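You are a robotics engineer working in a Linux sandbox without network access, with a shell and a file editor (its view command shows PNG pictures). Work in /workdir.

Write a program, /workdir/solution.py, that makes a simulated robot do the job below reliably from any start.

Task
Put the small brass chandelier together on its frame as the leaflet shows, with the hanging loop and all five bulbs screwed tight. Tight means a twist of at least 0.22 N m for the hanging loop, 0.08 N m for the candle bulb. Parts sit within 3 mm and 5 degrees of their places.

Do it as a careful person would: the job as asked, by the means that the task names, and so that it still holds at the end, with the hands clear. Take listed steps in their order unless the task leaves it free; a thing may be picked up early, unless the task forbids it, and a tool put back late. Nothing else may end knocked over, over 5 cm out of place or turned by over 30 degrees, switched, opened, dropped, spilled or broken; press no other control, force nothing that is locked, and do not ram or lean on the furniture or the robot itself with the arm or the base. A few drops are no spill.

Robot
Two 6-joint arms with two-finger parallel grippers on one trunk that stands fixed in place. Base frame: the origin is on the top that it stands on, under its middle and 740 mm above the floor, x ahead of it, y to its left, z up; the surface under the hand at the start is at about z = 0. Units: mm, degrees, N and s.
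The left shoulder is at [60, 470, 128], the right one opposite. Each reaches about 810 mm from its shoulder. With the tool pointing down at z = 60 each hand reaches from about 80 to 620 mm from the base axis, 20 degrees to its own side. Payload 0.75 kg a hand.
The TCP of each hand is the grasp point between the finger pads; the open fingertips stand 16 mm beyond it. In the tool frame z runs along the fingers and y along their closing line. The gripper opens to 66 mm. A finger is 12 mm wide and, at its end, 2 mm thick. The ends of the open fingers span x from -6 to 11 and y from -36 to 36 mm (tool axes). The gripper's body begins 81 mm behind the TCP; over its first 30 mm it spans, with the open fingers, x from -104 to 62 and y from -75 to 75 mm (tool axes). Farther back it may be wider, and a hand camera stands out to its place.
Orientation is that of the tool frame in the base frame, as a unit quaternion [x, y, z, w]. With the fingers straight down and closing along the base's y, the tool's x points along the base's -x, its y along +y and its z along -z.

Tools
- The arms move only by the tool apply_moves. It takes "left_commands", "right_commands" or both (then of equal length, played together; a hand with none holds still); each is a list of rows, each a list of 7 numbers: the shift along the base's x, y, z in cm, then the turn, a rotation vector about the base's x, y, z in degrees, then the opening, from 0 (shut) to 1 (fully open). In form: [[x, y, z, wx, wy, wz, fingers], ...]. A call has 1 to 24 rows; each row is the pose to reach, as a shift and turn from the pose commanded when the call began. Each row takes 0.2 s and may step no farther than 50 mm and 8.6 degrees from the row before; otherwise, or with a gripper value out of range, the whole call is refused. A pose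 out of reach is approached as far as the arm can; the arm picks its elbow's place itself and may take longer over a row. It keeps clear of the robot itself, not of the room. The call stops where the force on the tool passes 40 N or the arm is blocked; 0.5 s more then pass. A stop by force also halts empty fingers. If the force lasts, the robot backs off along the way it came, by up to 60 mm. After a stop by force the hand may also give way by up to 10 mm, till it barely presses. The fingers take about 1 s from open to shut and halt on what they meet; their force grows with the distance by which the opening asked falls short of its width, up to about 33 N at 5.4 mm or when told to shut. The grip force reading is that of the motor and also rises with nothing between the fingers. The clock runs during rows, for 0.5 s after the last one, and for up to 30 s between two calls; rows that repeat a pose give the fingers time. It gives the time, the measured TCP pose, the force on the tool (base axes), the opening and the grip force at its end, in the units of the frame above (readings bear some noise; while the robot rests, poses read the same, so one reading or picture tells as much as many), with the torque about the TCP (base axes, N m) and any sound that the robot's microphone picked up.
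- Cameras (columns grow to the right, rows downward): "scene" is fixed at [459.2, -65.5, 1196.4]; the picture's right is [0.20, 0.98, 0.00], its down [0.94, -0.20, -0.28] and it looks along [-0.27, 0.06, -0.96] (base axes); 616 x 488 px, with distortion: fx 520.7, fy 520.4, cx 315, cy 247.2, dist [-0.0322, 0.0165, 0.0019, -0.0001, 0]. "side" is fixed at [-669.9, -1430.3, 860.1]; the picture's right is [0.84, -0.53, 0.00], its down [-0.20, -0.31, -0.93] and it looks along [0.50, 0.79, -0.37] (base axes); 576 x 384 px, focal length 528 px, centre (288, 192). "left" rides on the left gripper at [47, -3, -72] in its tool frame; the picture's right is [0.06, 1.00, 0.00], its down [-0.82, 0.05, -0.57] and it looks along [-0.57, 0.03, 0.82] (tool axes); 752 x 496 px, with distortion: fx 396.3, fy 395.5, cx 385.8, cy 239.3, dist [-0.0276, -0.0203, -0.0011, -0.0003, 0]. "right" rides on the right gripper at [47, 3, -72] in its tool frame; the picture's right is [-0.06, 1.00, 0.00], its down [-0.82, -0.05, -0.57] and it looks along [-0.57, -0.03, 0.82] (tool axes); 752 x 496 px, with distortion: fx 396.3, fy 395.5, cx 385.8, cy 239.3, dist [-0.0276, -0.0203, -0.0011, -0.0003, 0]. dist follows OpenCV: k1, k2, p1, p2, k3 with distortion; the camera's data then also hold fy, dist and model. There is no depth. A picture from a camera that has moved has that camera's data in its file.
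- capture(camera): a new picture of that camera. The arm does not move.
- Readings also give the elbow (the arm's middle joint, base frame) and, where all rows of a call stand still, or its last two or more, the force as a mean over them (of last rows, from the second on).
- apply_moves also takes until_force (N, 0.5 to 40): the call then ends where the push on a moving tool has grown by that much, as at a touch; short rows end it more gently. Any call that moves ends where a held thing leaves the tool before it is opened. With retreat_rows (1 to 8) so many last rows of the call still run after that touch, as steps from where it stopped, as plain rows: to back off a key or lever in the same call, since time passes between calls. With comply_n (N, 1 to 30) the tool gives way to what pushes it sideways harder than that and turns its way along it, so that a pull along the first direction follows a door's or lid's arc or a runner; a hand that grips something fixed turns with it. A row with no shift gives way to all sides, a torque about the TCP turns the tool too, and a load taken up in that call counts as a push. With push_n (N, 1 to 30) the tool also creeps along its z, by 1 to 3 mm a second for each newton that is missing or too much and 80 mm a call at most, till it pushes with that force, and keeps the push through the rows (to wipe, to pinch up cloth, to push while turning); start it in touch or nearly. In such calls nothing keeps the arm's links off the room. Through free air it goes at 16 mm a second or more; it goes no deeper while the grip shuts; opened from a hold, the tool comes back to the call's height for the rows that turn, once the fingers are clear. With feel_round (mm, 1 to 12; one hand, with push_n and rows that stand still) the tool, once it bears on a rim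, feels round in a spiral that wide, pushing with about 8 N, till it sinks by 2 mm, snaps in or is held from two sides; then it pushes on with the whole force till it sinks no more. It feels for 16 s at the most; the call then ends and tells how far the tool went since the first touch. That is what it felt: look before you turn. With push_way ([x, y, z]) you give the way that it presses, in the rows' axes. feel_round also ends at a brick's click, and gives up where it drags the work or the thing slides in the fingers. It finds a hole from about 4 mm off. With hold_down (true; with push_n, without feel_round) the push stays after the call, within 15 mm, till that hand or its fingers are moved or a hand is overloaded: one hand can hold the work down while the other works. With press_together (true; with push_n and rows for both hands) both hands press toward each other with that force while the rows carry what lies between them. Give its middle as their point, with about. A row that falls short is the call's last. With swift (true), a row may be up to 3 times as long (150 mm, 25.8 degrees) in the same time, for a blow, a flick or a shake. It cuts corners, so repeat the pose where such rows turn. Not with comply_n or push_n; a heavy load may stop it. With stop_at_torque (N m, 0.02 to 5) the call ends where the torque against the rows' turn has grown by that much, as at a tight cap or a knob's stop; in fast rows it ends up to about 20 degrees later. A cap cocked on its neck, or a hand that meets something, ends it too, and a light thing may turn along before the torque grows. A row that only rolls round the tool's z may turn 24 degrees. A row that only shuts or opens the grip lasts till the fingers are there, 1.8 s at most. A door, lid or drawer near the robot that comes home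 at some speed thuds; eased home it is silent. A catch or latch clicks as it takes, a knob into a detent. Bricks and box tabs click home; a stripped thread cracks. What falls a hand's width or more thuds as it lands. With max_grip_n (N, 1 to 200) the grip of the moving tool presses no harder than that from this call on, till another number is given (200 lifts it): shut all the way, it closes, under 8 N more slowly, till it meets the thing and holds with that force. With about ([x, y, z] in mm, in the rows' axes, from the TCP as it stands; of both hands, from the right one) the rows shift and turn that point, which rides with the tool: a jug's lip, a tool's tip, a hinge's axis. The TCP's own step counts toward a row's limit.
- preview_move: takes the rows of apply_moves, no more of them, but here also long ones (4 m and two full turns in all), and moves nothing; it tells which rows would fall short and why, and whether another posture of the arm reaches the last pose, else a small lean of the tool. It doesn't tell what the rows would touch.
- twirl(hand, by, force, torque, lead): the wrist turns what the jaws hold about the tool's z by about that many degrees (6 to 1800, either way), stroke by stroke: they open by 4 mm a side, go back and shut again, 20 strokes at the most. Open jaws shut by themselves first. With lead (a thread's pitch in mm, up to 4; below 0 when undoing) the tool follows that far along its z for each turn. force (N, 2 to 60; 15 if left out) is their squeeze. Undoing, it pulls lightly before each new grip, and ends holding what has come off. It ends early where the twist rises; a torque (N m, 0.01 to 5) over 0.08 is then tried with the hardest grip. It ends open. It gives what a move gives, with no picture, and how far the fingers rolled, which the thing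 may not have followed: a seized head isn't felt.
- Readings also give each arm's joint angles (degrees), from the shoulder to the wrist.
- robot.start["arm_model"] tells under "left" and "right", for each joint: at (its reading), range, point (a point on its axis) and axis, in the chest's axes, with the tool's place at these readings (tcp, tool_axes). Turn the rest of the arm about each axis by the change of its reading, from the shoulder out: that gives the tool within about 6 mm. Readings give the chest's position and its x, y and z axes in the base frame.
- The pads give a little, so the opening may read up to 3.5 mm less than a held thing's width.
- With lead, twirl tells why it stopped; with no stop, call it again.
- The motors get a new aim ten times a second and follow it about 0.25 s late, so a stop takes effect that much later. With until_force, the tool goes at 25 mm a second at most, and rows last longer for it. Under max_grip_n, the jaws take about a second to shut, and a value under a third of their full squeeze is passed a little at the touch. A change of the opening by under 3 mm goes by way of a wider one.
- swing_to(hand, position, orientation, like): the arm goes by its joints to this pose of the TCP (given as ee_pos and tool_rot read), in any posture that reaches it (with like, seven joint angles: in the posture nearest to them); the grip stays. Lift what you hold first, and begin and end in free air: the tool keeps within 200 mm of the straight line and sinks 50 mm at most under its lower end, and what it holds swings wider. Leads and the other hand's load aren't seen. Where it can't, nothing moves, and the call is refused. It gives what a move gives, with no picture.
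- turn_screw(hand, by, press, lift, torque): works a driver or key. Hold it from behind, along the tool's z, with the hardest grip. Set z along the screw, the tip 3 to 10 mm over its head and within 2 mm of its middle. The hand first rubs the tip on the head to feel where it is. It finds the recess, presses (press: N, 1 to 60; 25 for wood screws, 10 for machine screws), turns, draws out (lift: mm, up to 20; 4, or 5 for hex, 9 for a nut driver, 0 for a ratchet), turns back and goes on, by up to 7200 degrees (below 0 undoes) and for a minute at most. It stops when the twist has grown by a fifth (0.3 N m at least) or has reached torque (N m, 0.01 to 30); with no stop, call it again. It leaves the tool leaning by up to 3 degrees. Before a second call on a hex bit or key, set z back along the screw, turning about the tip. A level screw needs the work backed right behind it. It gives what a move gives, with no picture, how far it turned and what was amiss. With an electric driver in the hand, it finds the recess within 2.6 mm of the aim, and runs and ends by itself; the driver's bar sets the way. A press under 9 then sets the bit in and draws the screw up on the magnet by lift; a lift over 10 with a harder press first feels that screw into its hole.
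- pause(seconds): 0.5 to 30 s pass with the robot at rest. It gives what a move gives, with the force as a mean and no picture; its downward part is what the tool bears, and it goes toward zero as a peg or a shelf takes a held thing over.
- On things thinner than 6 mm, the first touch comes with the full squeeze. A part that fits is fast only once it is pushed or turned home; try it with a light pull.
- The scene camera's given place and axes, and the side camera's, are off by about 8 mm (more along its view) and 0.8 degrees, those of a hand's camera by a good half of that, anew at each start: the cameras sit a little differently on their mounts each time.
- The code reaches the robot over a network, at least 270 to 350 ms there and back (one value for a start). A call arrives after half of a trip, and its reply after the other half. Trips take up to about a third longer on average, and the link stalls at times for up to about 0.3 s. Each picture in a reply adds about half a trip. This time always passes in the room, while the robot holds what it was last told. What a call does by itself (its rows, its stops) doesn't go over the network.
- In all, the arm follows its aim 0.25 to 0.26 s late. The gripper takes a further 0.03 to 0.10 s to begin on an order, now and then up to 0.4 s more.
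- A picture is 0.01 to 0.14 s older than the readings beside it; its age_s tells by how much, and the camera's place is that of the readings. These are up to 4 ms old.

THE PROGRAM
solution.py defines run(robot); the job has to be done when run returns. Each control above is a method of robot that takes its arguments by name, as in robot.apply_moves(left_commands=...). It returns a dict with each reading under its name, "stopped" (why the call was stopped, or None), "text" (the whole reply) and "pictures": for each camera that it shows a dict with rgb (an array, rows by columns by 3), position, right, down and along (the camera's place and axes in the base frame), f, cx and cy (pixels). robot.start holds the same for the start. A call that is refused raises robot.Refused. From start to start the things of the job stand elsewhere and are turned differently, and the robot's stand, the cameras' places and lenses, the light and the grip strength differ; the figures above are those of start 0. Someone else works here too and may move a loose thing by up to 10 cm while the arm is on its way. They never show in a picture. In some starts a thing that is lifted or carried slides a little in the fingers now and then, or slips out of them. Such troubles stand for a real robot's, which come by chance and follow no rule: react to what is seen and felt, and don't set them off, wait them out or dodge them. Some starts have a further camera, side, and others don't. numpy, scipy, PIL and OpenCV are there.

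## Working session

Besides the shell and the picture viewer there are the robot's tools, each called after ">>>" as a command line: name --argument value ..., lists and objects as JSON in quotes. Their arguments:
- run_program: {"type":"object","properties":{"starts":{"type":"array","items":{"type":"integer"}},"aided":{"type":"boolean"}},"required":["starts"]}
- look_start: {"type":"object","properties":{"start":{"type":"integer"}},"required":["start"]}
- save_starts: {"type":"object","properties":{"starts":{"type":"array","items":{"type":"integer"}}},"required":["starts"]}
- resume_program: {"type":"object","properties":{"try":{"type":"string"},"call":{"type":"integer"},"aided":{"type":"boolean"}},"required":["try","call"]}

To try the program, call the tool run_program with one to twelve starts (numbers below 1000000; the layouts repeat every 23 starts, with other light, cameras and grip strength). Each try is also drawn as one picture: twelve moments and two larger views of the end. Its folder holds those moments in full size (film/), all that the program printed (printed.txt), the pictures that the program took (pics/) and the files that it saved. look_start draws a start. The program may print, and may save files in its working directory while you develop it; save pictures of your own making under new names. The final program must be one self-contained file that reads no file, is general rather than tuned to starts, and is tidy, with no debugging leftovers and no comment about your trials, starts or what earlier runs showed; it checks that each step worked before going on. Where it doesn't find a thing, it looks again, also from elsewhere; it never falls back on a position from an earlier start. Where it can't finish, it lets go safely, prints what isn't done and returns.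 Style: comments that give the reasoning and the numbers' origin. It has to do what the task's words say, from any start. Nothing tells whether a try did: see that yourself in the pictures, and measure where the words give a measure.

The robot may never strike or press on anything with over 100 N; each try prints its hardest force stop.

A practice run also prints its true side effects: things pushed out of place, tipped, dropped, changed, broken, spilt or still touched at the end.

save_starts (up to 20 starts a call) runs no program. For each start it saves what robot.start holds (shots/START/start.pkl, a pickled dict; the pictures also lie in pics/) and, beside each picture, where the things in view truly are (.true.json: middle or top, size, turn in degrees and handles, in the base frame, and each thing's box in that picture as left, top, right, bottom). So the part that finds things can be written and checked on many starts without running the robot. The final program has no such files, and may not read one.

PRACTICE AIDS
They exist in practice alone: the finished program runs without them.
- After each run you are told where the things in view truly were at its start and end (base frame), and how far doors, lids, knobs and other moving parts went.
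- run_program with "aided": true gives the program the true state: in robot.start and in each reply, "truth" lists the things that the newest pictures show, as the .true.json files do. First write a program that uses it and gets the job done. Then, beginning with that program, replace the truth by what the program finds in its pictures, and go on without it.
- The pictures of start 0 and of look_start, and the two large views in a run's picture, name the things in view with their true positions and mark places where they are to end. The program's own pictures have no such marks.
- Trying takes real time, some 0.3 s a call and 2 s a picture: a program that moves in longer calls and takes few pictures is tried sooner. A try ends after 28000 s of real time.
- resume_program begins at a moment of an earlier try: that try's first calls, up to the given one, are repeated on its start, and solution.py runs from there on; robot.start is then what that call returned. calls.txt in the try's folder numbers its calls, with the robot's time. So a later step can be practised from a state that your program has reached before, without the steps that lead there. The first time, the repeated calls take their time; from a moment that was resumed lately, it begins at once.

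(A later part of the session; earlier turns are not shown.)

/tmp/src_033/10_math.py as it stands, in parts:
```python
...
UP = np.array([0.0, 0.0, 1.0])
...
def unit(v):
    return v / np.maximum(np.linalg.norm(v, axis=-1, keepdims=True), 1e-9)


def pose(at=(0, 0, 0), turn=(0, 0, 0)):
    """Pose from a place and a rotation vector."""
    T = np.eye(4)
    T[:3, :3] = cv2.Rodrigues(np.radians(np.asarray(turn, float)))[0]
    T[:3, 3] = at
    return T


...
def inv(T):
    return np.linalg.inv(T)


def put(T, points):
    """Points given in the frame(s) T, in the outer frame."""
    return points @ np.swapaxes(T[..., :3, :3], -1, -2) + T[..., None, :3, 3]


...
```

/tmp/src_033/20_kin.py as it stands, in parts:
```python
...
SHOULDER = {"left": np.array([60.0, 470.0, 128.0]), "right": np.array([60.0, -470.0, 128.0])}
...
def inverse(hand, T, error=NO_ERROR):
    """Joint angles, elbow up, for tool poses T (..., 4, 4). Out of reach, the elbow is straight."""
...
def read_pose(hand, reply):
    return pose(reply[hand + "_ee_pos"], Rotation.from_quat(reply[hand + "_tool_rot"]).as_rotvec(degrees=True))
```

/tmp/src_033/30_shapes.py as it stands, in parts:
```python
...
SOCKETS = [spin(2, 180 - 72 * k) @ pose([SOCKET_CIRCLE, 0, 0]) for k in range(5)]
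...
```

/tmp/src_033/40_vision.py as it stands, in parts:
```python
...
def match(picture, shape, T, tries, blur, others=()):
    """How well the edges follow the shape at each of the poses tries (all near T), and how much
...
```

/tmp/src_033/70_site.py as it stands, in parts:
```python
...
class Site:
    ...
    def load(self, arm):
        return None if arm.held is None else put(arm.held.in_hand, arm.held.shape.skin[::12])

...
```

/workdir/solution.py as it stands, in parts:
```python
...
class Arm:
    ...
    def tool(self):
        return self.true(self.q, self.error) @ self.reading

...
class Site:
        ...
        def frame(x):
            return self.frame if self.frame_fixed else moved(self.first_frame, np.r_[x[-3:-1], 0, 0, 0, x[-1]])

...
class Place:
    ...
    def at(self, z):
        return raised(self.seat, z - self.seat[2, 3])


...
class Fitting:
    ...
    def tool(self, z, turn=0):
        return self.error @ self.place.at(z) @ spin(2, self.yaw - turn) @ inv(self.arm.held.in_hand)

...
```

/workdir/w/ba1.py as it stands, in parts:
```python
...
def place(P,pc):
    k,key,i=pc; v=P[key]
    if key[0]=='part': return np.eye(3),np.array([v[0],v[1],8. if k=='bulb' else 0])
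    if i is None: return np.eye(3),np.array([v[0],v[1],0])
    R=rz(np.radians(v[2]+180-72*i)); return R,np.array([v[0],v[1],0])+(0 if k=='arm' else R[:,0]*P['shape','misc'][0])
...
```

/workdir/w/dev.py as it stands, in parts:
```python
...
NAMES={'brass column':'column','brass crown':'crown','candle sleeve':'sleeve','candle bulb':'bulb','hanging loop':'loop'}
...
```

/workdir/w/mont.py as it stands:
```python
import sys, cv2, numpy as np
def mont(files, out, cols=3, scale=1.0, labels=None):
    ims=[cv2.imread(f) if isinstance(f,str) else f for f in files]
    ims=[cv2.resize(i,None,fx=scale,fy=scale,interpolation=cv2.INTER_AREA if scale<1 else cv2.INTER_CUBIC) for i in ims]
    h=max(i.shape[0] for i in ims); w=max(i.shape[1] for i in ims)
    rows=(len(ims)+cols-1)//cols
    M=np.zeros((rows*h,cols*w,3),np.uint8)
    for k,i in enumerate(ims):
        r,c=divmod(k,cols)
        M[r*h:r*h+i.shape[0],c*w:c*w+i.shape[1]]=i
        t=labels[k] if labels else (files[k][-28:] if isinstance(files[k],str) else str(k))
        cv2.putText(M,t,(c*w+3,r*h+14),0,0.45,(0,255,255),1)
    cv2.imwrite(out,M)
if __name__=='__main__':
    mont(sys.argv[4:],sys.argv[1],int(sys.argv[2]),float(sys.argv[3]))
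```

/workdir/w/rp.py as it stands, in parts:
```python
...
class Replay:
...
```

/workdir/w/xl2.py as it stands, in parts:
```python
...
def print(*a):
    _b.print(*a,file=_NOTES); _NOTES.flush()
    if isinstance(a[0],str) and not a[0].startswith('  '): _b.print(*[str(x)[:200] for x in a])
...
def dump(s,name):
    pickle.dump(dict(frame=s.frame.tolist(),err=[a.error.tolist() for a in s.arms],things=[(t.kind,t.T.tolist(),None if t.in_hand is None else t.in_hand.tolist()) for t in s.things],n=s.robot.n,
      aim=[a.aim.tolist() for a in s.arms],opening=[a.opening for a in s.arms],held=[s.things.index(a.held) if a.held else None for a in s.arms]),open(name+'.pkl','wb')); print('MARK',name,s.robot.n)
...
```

View /workdir/runs/036_start111/film.png

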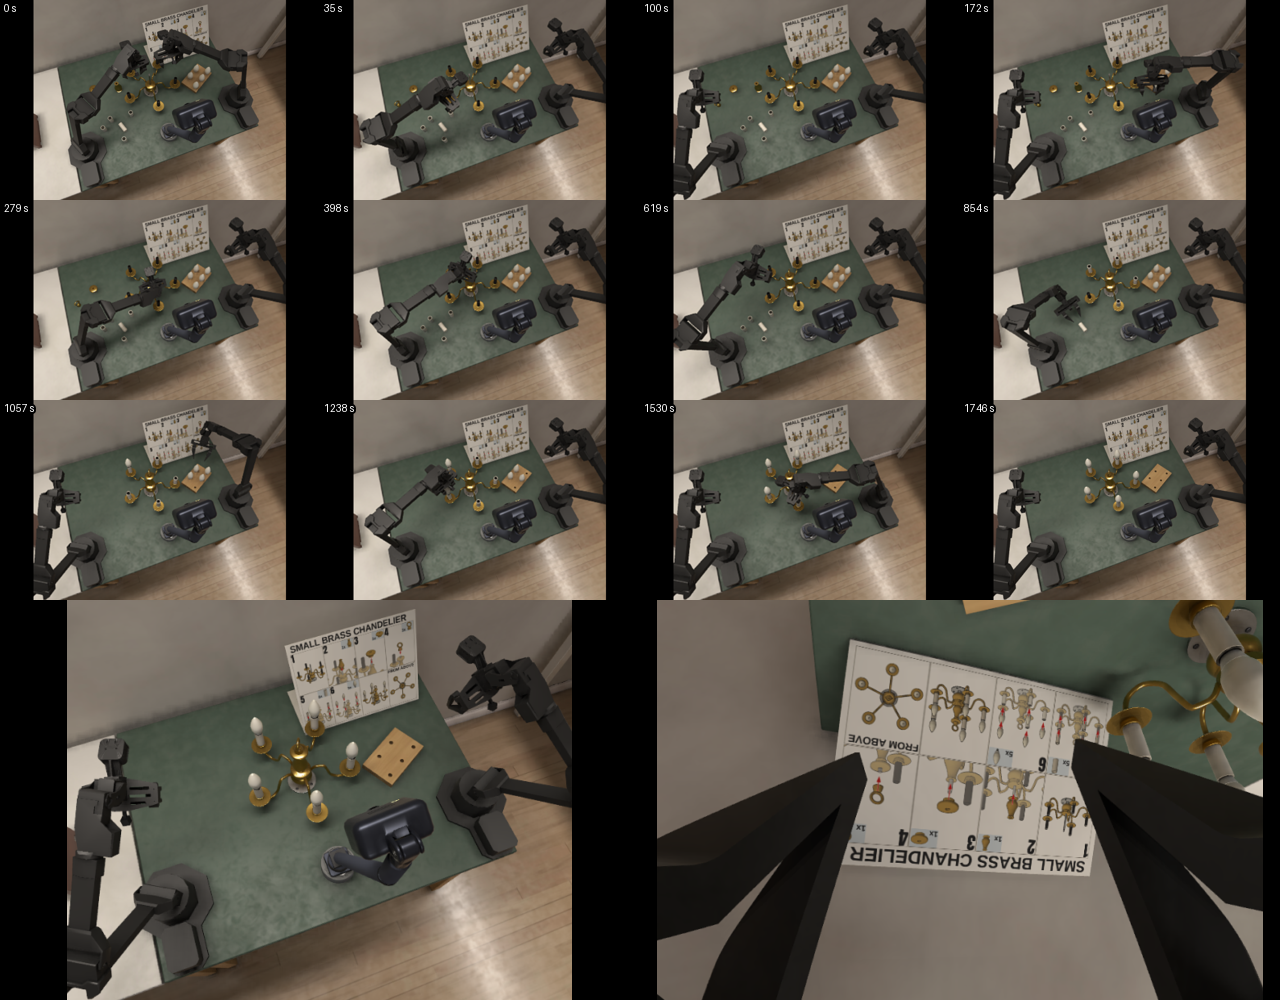

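```bash
cd /workdir; cat w/lg.py; python3 w/lg.py 036_start7019 94 101 "brass crown" | cut -c1-260; python3 w/lg.py 036_start7019 206 211 "brass crown" | cut -c1-260; python3 w/lg.py 036_start7019 250 254 "brass crown" | cut -c1-260; echo; python3 w/lg.py 036_start7001 109 115 "hanging loop" | cut -c1-260; cat runs/036_start7001/calls.txt | sed -n 108,116p | cut -c1-200
```

```text
import sys,pickle,numpy as np
np.set_printoptions(precision=1,suppress=True,linewidth=250)
run,a,b=sys.argv[1],int(sys.argv[2]),int(sys.argv[3]); name=sys.argv[4] if len(sys.argv)>4 else None
for e in pickle.load(open(f'/workdir/runs/{run}/log.pkl','rb')):
    if a<=e['n']<=b:
        r=e['r']; kw=e['kw']; h='right' if 'right_commands' in kw or kw.get('camera')=='right' else 'left' if 'left_commands' in kw or 'camera' in kw else h
        rows=kw.get(h+'_commands'); s=f"{e['n']} {e['name'][:5]} {h[0]} "
        if rows: s+=f"{len(rows)}r {np.array(rows[-1][:6])*[10,10,10,1,1,1]} o{rows[-1][6]:.2f} "+str({k:v for k,v in kw.items() if 'comm' not in k} or '')
        if 'time' in r: s+=f" t{r['time']} p{np.array(r[h+'_ee_pos'])} w{r[h+'_grip_width']} g{r[h+'_grasp_force']} F{np.array(r[h+'_wrist_force'])} "+' '.join(l for l in r['text'].split('\n') if l.startswith(('heard','stopped')))[:90]
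        if name and r.get('truth'): s+=str([(t['centre'],t['tilt']) for t in r['truth'] if name in t['name']])
        print(s)
94 apply l 3r [  2.2  -3.5 -18.    0.7   0.2   0.3] o0.00  t297.1 p[301.4   5.8 231. ] w49.6 g30.1 F[-0.5  0.4  0.4] [([301.0, 6.0, 223.0], 1)]
95 apply l 2r [-3.7  2.3  6.6 -0.1 -0.2 -0.1] o0.00  t298.3 p[299.2   6.3 229.5] w49.6 g29.5 F[ 0.9 -0.8 -0.1] [([299.0, 7.0, 222.0], 0)]
96 apply l 5r [ -0.    0.1 -15.1  -0.5   0.1  -0.1] o0.00  t300.1 p[298.    4.3 220.9] w49.3 g29.0 F[ 2.3 -2.5  4. ] [([298.0, 5.0, 214.0], 10)]
97 apply l 2r [0. 0. 0. 0. 0. 0.] o0.00 {'push_n': 6, 'feel_round': 4, 'push_way': [0, 0, -1]} t303.2 p[298.    6.7 211.9] w48.8 g28.6 F[1.6 0.2 2.5] stopped in row 2 (left hand): it sank and bears again, or is held from two sides; the comm[([299.0, 8.0, 206.0
98 pause l  t305.0 p[298.    6.7 211.9] w48.8 g28.0 F[ 0.7 -1.4  2.6] [([299.0, 8.0, 206.0], 18)]
99 apply l 5r [  0.9  -0.1 -34.6   1.2   0.4  -0.2] o0.00  t306.8 p[298.2   6.5 207.4] w48.2 g24.9 F[-3.2  8.4 19.1] [([299.0, 8.0, 205.0], 18)]
100 apply l 7r [ 0.  -1.  54.5 -0.4 -0.3  0.2] o0.00  t309.0 p[299.4   7.4 233.7] w47.9 g24.2 F[-2.4  2.7 -2.5] [([300.0, 9.0, 231.0], 17)]
101 apply l 3r [-0.1  0.1 10.  -0.   0.   0.1] o0.00  t310.4 p[300.1   6.5 243.5] w47.9 g24.3 F[-3.   4.4 -2.2] [([300.0, 9.0, 241.0], 17)]
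206 apply l 2r [ 0.9 -1.  -1.4 -0.1 -0.1 -0.3] o0.00  t534.9 p[298.1   6.3 228.8] w49.2 g29.9 F[ 1.5 -2.5 -0.8] [([299.0, 7.0, 221.0], 0)]
207 apply l 5r [ -0.1   0.2 -18.4   0.4   0.2  -0.3] o0.00  t536.8 p[297.5   4.5 222.3] w48.9 g29.2 F[ 2.7 -3.3  5.5] [([298.0, 6.0, 215.0], 3)]
208 apply l 2r [0. 0. 0. 0. 0. 0.] o0.00 {'push_n': 6, 'feel_round': 4, 'push_way': [0, 0, -1]} t544.5 p[296.7   4.8 212.4] w48.7 g29.4 F[0.6 2.6 2.7] stopped in row 2 (left hand): it sank and bears again, or is held from two sides; the comm[([298.0, 7.0, 207.
209 pause l  t546.3 p[296.6   4.8 212.5] w48.7 g28.3 F[-0.8  0.3  2.6] [([298.0, 7.0, 207.0], 22)]
210 apply l 5r [  2.    1.2 -34.8   2.    0.6   0. ] o0.00  t548.1 p[296.    4.5 210. ] w48.6 g28.2 F[-2.5  6.  19.6] [([298.0, 7.0, 206.0], 26)]
211 apply l 7r [-0.1 -1.1 54.6 -0.4 -0.2  0.2] o0.00  t550.4 p[297.8   3.8 233.8] w48.7 g28.1 F[-3.4  3.4 -2.2] [([299.0, 7.0, 229.0], 24)]
250 apply l 2r [-2.7  1.4 -8.1 -0.6 -0.4  0. ] o0.00  t637.6 p[299.3   8.1 228.9] w49.2 g30.1 F[ 2.4 -5.   1.4] [([299.0, 7.0, 218.0], 1)]
251 apply l 4r [  0.3   0.3 -12.1  -0.4  -0.2   0.2] o0.00  t639.2 p[299.3   6.8 225.4] w49.0 g29.6 F[ 2.7 -2.7  6. ] [([300.0, 5.0, 215.0], 1)]
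252 apply l 2r [0. 0. 0. 0. 0. 0.] o0.00 {'push_n': 6, 'feel_round': 4, 'push_way': [0, 0, -1]} t648.9 p[299.5  11.  189.9] w48.6 g28.9 F[ 0.9 -0.9  0.3] stopped in row 2 (left hand): it sank and bears again, or is held from two sides; the comm[([301.0, 10.0, 
253 pause l  t650.7 p[299.5  11.  189.9] w48.6 g28.5 F[ 0.8 -0.4  0.8] [([300.0, 10.0, 180.0], 1)]
254 apply l 2r [-0.1 -4.2 -4.9  2.4  0.6  0.3] o0.00  t651.9 p[299.7  10.8 190.1] w48.6 g28.2 F[-3.7  8.5  1.9] [([300.0, 10.0, 180.0], 1)]

109 apply l 2r [ 0.9  1.4  1.3  0.2 -0.2  0.1] o0.70  t331.6 p[266.2 454.1  35.4] w46.1 g0.0 F[ 0.6 -1.1 -0.8] [([266.0, 457.0, 27.0], 0)]
110 apply l 1r [0. 0. 0. 0. 0. 0.] o0.00 {'max_grip_n': 200} t333.2 p[266.3 454.5  35.9] w5.7 g33.2 F[ 0.4 -2.  -0.3] [([265.0, 458.0, 27.0], 1)]
111 pause l  t334.6 p[265.9 454.7  36.1] w5.7 g33.5 F[ 0.9 -0.8  0. ] [([265.0, 458.0, 27.0], 1)]
112 apply l 5r [ 0.5  0.3 53.1  0.1 -0.5 -0.2] o0.00  t336.4 p[267.  455.2  86.6] w0.0 g0.0 F[-0.1 -1.1 -1.9] [([237.0, 460.0, 22.0], 109)]
113 apply l 10r [-42.1 -55.2 254.7   6.5   6.9  60.9] o0.00  t337.5 p[268.1 455.2  89.3] w0.0 g23.5 F[-0.3  0.2  0.8] stopped in row 1 (left hand): the held thing left the tool; the commanded pose is now the [([204.0, 446.0, 8.0], 102)]
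114 pause l  t339.4 p[267.9 455.2  88.9] w0.0 g23.5 F[0.  0.4 1.1] [([204.0, 446.0, 8.0], 102)]
115 apply l 24r [-25.  -56.4 220.1  12.3   7.2  50.7] o0.00  t345.1 p[244.7 399.7 302.2] w0.0 g22.5 F[ 0.7 -0.2 -0.6] [([204.0, 446.0, 8.0], 102)]
108 330.3 s apply_moves
109 331.6 s apply_moves
110 333.2 s apply_moves
111 334.6 s pause
112 336.4 s apply_moves
113 337.5 s apply_moves
114 339.4 s pause
115 345.1 s apply_moves
116 347.0 s apply_moves
```

>>> save_starts --starts '[7007,7001,7019]'

```text
shots/7007: start.pkl, pics/000_scene.true.json, pics/000_right.true.json, pics/000_left.true.json, pics/000_side.true.json
shots/7001: start.pkl, pics/000_scene.true.json, pics/000_right.true.json, pics/000_left.true.json, pics/000_side.true.json
shots/7019: start.pkl, pics/000_scene.true.json, pics/000_right.true.json, pics/000_left.true.json, pics/000_side.true.json
```

```bash
cd /workdir/w; grep -E "^[0-9]+ (frame|DONE)" ../runs/036_start7019/printed.txt | head -8; cat kp.py; python3 kp.py 036_start7019 8 9 10 28
```

```text
28 frame [296.2  10.    0. ] [1, 1, 1, 1, 1, 1, 1, 1, 1, 1] 
82 DONE column [  0.4  -0.1  -1.3  -0.1  -0.  135.1] 
258 DONE crown [   0.5    0.6    0.1   -0.4   -0.3 -179.7] 
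375 DONE hanging loop [  0.2  -0.2  -0.1  -0.    0.1 -86.3] 
397 DONE sleeve 1 [  0.1  -0.7  -0.5   0.2  -0.1 -44.8] 
419 DONE sleeve 2 [   0.9   -1.2   -0.9    0.    -0.2 -164.9] 
440 DONE sleeve 3 [-0.2  0.1 -0.8  0.1 -0.1 22.3] 
464 DONE sleeve 4 [   0.3   -0.9   -0.8   -0.1   -0.1 -127.2] 
# kp.py run k k k ... : draws kept pictures with their fits
from dev import *
def kept(run):
    K=pickle.load(open(f'/workdir/runs/{run}/kept.pkl','rb'))
    fs=[f for f in sorted(glob.glob(f'/workdir/runs/{run}/pics/*.json')) if 'true' not in f]; J=[json.load(open(f)) for f in fs]
    def get(k):
        d=K[k]; i=np.argmin([np.linalg.norm(j['position']-d['given'][:3,3])+100*np.linalg.norm(j['along']-d['given'][:3,2]) for j in J])
        sh=shot(fs[i][:-5]); p=Picture(sh); p.rgb=sh['rgb']; p.T=d['T']; p.file=fs[i]
        for side in (-1,1): p.blank(put(d['tool'],(FINGER+[0,d['width']/2,0])*[1,side,1]),4)
        return p,d
    return K,get
if __name__=='__main__':
    K,get=kept(sys.argv[1]); ims=[]
    for k in sys.argv[2:]:
        p,d=get(int(k)); im=draw(p,p.rgb,[(SHAPES.get(d['kind'],FRAME),d['fit'])]); cv2.putText(im,k+d['tag'][:60],(5,15),0,.5,(255,255,255)); ims.append(im)
    if len(ims)%2: ims.append(ims[0]*0)
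    cv2.imwrite('/tmp/a.png',np.vstack([np.hstack(ims[i:i+2]) for i in range(0,len(ims),2)]))
```

View /tmp/a.png

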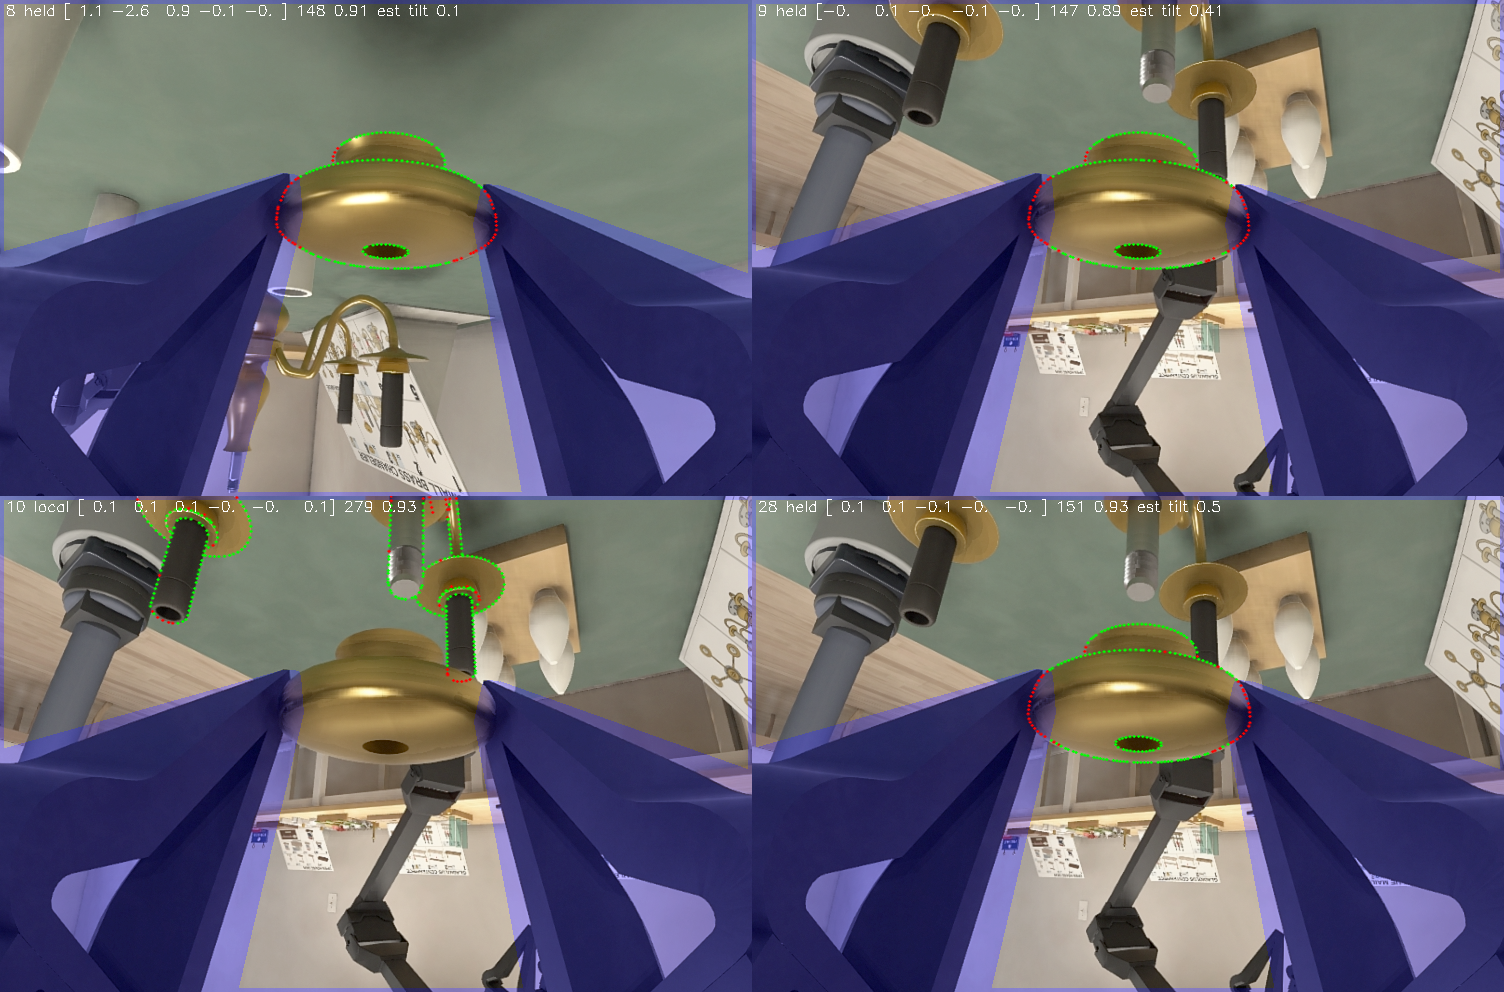

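```bash
cd /workdir; export OMP_NUM_THREADS=1; python3 w/lg.py 036_start7019 91 95 "brass crown" | cut -c1-200; cat > /tmp/bl.py <<'E'
import sys,re; sys.path.insert(0,'/workdir/w')
from dev import *
np.set_printoptions(precision=1,suppress=True,linewidth=200)
R=[]
for f in sorted(sum([glob.glob(f'/workdir/runs/{p}*/printed.txt') for p in sys.argv[1:]],[])):
    d=os.path.dirname(f); L={e['n']:e for e in pickle.load(open(d+'/log.pkl','rb'))}; st=int(d.split('start')[1])%23; lines=open(f).read().split('\n')
    F=pose([350 if st in(9,12) else 300,10,0])
    for i,l in enumerate(lines):
        m=re.match(r'\d+ GRIP (\w+) .*?(left|right).*pitch (\S+)',l)
        if m: kind={'hanging':'loop'}.get(m[1],m[1]); hand=m[2]
        m=re.match(r'(\d+)\s+local ',l)
        if m: n0=int(m[1])
        m=re.match(r'(\d+)\s+held .*est-truth \[([^\]]*)\]',l)
        if m: et=np.array(m[2].split(),float)
        m=re.match(r'(\d+)\s+over \[([^\]]*)\]',l)
        if not m: continue
        n=int(m[1])
        def get(k):
            r=L[k]['r']; T=read_pose(hand,r); tr=[t for t in r.get('truth') or [] if NAMES.get(t['name'])==kind]
            if not tr: return None
            t=min(tr,key=lambda t:np.linalg.norm(t['centre']-T[:3,3])); return T,np.array(t['centre']),inverse(hand,T),t['tilt']
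        a,b=get(n0-1),get(n)
        if a is None or b is None: continue
        ax=min([F[:3,3],*[(F@S)[:3,3] for S in SOCKETS]],key=lambda x:np.linalg.norm((x-b[1])[:2]))
        pred=put(b[0]@inv(a[0]),a[1][None])[0]
        qs=[inverse(hand,read_pose(hand,L[k]['r'])) for k in range(n0-1,n+1) if 'time' in L[k]['r']]
        R.append(dict(run=d[-12:],kind=kind,hand=hand,d=b[1]-pred,off=(b[1]-ax)[:2],qs=qs,T=b[0],c=b[1],n=n,est=np.array(m[2].split(),float),et=et,tilt=b[3]))
pickle.dump(R,open('/tmp/bl.pkl','wb'))
for k in NAMES.values():
    X=[r for r in R if r['kind']==k and r['tilt']<4]
    if not X: continue
    rad=np.array([unit((r['c']-SHOULDER[r['hand']])*[1,1,0]) for r in X]); tan=np.cross(UP,rad); D=np.array([r['d'] for r in X]); O=np.array([[*r['off'],0] for r in X])
    v=np.c_[(D*rad).sum(1),(D*tan).sum(1),D[:,2]]; o=np.c_[(O*rad).sum(1),(O*tan).sum(1)]
    print(k,len(X),'drift mean',v.mean(0),'sd',v.std(0),'| off mean',o.mean(0),'sd',o.std(0),'| off-drift sd',(o-v[:,:2]).std(0))
E
python3 /tmp/bl.py 032 033 034 036
```

```text
91 captu l [([327.0, 352.0, 60.0], 0)]
92 apply l 13r [ -30.2 -349.7  178.6   -0.2    0.1  -51.5] o0.00  t293.1 p[296.4  10.7 244. ] w49.6 g29.9 F[-3.4  3.7 -2.3] [([296.0, 11.0, 236.0], 0)]
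93 captu l [([296.0, 11.0, 236.0], 0)]
94 apply l 3r [  2.2  -3.5 -18.    0.7   0.2   0.3] o0.00  t297.1 p[301.4   5.8 231. ] w49.6 g30.1 F[-0.5  0.4  0.4] [([301.0, 6.0, 223.0], 1)]
95 apply l 2r [-3.7  2.3  6.6 -0.1 -0.2 -0.1] o0.00  t298.3 p[299.2   6.3 229.5] w49.6 g29.5 F[ 0.9 -0.8 -0.1] [([299.0, 7.0, 222.0], 0)]
column 25 drift mean [-0.1 -0.   0.1] sd [0.5 0.5 0.5] | off mean [0.4 0.2] sd [1.4 1.3] | off-drift sd [1.4 1.4]
crown 28 drift mean [0.1 0.1 0. ] sd [0.5 0.4 0.4] | off mean [ 0.3 -0.6] sd [2.  2.2] | off-drift sd [1.9 2.3]
sleeve 98 drift mean [-0.  -0.   0.1] sd [0.5 0.6 0.5] | off mean [-0.6 -0.1] sd [1.4 1.8] | off-drift sd [1.5 1.8]
bulb 94 drift mean [-0.  0.  0.] sd [0.5 0.6 0.6] | off mean [ 0.3 -0.4] sd [0.9 0.8] | off-drift sd [0.9 0.9]
loop 19 drift mean [ 0.1  0.  -0.1] sd [0.5 0.5 0.6] | off mean [0.8 0.1] sd [1.1 1.1] | off-drift sd [1.1 1.1]
```

```bash
cd /workdir/w; export OMP_NUM_THREADS=1; cat > /tmp/r1.py <<'E'
import sys; sys.path.insert(0,'/workdir/w')
from rp import *
run=sys.argv[1]; last=int(sys.argv[2]); G={'__name__':'sol'}; os.chdir('/tmp'); exec(open(f'/workdir/runs/{run}/solution.py').read(),G)
R=Replay(run); R.L=R.L[:last]
S=G['Site']; sf=S.sight_frame
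def sight(job,p):
    a=p.arm
    if not a.held: return sf(job,p)
    T0,e0,t0=p.T,a.error,a.tool; ok=sf(job,p)
    print(R.i,a.held.kind,ok,'cam',G['between'](T0,p.T),'tool',G['between'](t0,a.tool),'lens',(a.error-e0)[11:],'rd',G['between'](p.reading,a.reading),'part',(a.tool@a.held.in_hand)[:3,3],a.held.T[:3,3],job.frame[:3,3],flush=True)
    return ok
S.sight_frame=sight
F=G['Fitting']; tell=F.tell
def t2(f,tag):
    if tag=='over': print('  over',R.i,(f.arm.tool@f.arm.held.in_hand)[:3,3],(f.error@f.place.at(f.place.mouth))[:3,3],f.arm.reading[:3,3],f.arm.tool[:3,3],f.arm.q)
F.tell=t2
try: G['_run'](G['Spy'](R))
except End: pass
E
time python3 /tmp/r1.py 036_start7019 255 | cut -c1-260
```

```text
75 column True cam [-0.1 -0.2  0.2 -0.  -0.  -0. ] tool [-0.2 -0.1  0.2 -0.  -0.  -0. ] lens [-0.1 -0.1  0.  -0.   0.   0. ] rd [ 0.5  0.1 -0.3 -0.   0.1  0. ] part [298.4   9.5 227.1] [298.2   9.4 227.3] [296.9  10.    0. ]
  over 76 [298.6  10.1 201.5] [297.2  10.1 201.5] [296.    4.2 241.1] [297.2  11.2 235.1] [-78.3  19.   73.8  45.4  73.4 -81.5]
93 crown True cam [-0.4  0.3  0.1 -0.  -0.   0. ] tool [-0.1  0.2  0.2 -0.   0.   0. ] lens [-0.  -0.2  0.1 -0.  -0.   0. ] rd [ 0.4  2.6 -0.9  0.  -0.1  0.1] part [294.3  14.2 223.5] [293.9  11.4 224.3] [296.9  10.    0. ]
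  over 95 [297.3  10.1 209. ] [297.1  10.2 202. ] [299.2   6.3 229.5] [298.9  10.4 232.1] [-51.   25.7  59.7 -32.1  85.8  72.5]
crown: the crown does not sit in the fingers as it should
125 crown True cam [-0.  -0.1  0.   0.   0.  -0. ] tool [-0. -0.  0. -0. -0. -0.] lens [-0.  0.  0.  0.  0. -0.] rd [ 0.2  2.6 -0.7  0.2 -0.2  0.1] part [298.9  12.5 227. ] [298.6   9.9 227.8] [296.9  10.    0. ]
  over 131 [297.2  10.7 213.3] [297.   10.1 201.9] [300.9   9.8 235.1] [300.6  13.7 237.4] [-50.9  21.7  65.2 -31.5  80.1  68.6]
140 crown True cam [-0.  -0.1  0.   0.   0.  -0. ] tool [-0. -0. -0.  0. -0. -0.] lens [-0.1  0.   0.   0.   0.  -0. ] rd [ 0.3  2.7 -0.6  0.1 -0.2  0. ] part [295.3  10.9 224.8] [294.8   8.3 225.5] [296.9  10.    0. ]
  over 147 [305.7  15.  212. ] [297.   10.1 201.9] [314.9  20.  229.9] [313.8  24.  230.9] [-53.4  24.5  58.  -18.6  86.3  61.9]
150 crown True cam [-0.  -0.1 -0.   0.   0.  -0. ] tool [-0. -0. -0.  0.  0. -0.] lens [-0.  0.  0.  0.  0. -0.] rd [ 0.3  2.6 -0.9  0.2 -0.2  0.1] part [297.3  11.3 223.5] [296.8   8.7 224.5] [296.9  10.    0. ]
  over 154 [296.5   9.8 210.4] [297.   10.2 202.1] [306.1  14.6 228.5] [305.   18.6 229.5] [-54.4  24.5  58.2 -19.   86.1  61.8]
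crown: the crown does not go on
crown: the crown is not where it was
201 crown True cam [ 0. -0.  0.  0.  0. -0.] tool [-0. -0. -0.  0.  0. -0.] lens [-0.  0. -0.  0.  0.  0.] rd [ 0.6  2.9 -0.7 -0.  -0.2  0.1] part [300.2  15.  224.9] [299.4  12.2 225.7] [296.9  10.    0. ]
  over 206 [296.5  10.4 207.6] [296.9  10.  201.9] [298.1   6.3 228.8] [297.8  10.3 231.3] [-51.1  25.2  60.6 -32.1  85.   73.2]
215 crown True cam [ 0.  0. -0. -0. -0. -0.] tool [-0.  0. -0.  0.  0.  0.] lens [ 0.  0. -0.  0.  0.  0.] rd [ 0.5  2.5 -1.   0.  -0.2 -0. ] part [301.1  10.3 218.4] [300.4   7.8 219.6] [296.9  10.    0. ]
  over 218 [296.6   9.3 210.8] [296.9   9.9 202. ] [303.1  12.1 229.2] [303.2  16.  232.4] [-48.3  24.2  64.4 -38.4  83.5  78.1]
crown: the crown does not sit in the fingers as it should
249 crown True cam [ 0.  0.  0.  0.  0. -0.] tool [-0.   0.  -0.1 -0.  -0.  -0. ] lens [ 0.   0.  -0.1  0.   0.  -0. ] rd [ 0.1  2.5 -0.6  0.1 -0.2 -0. ] part [298.7   9.8 225.6] [298.3   7.2 226.3] [296.9  10.    0. ]
  over 250 [296.5   9.8 205.4] [296.9   9.9 201.9] [299.3   8.1 228.9] [298.5  12.  229.7] [-54.7  18.7  69.2 -22.   73.6  50.4]
real	2m50.971s
user	2m51.086s
sys	0m0.957s
```

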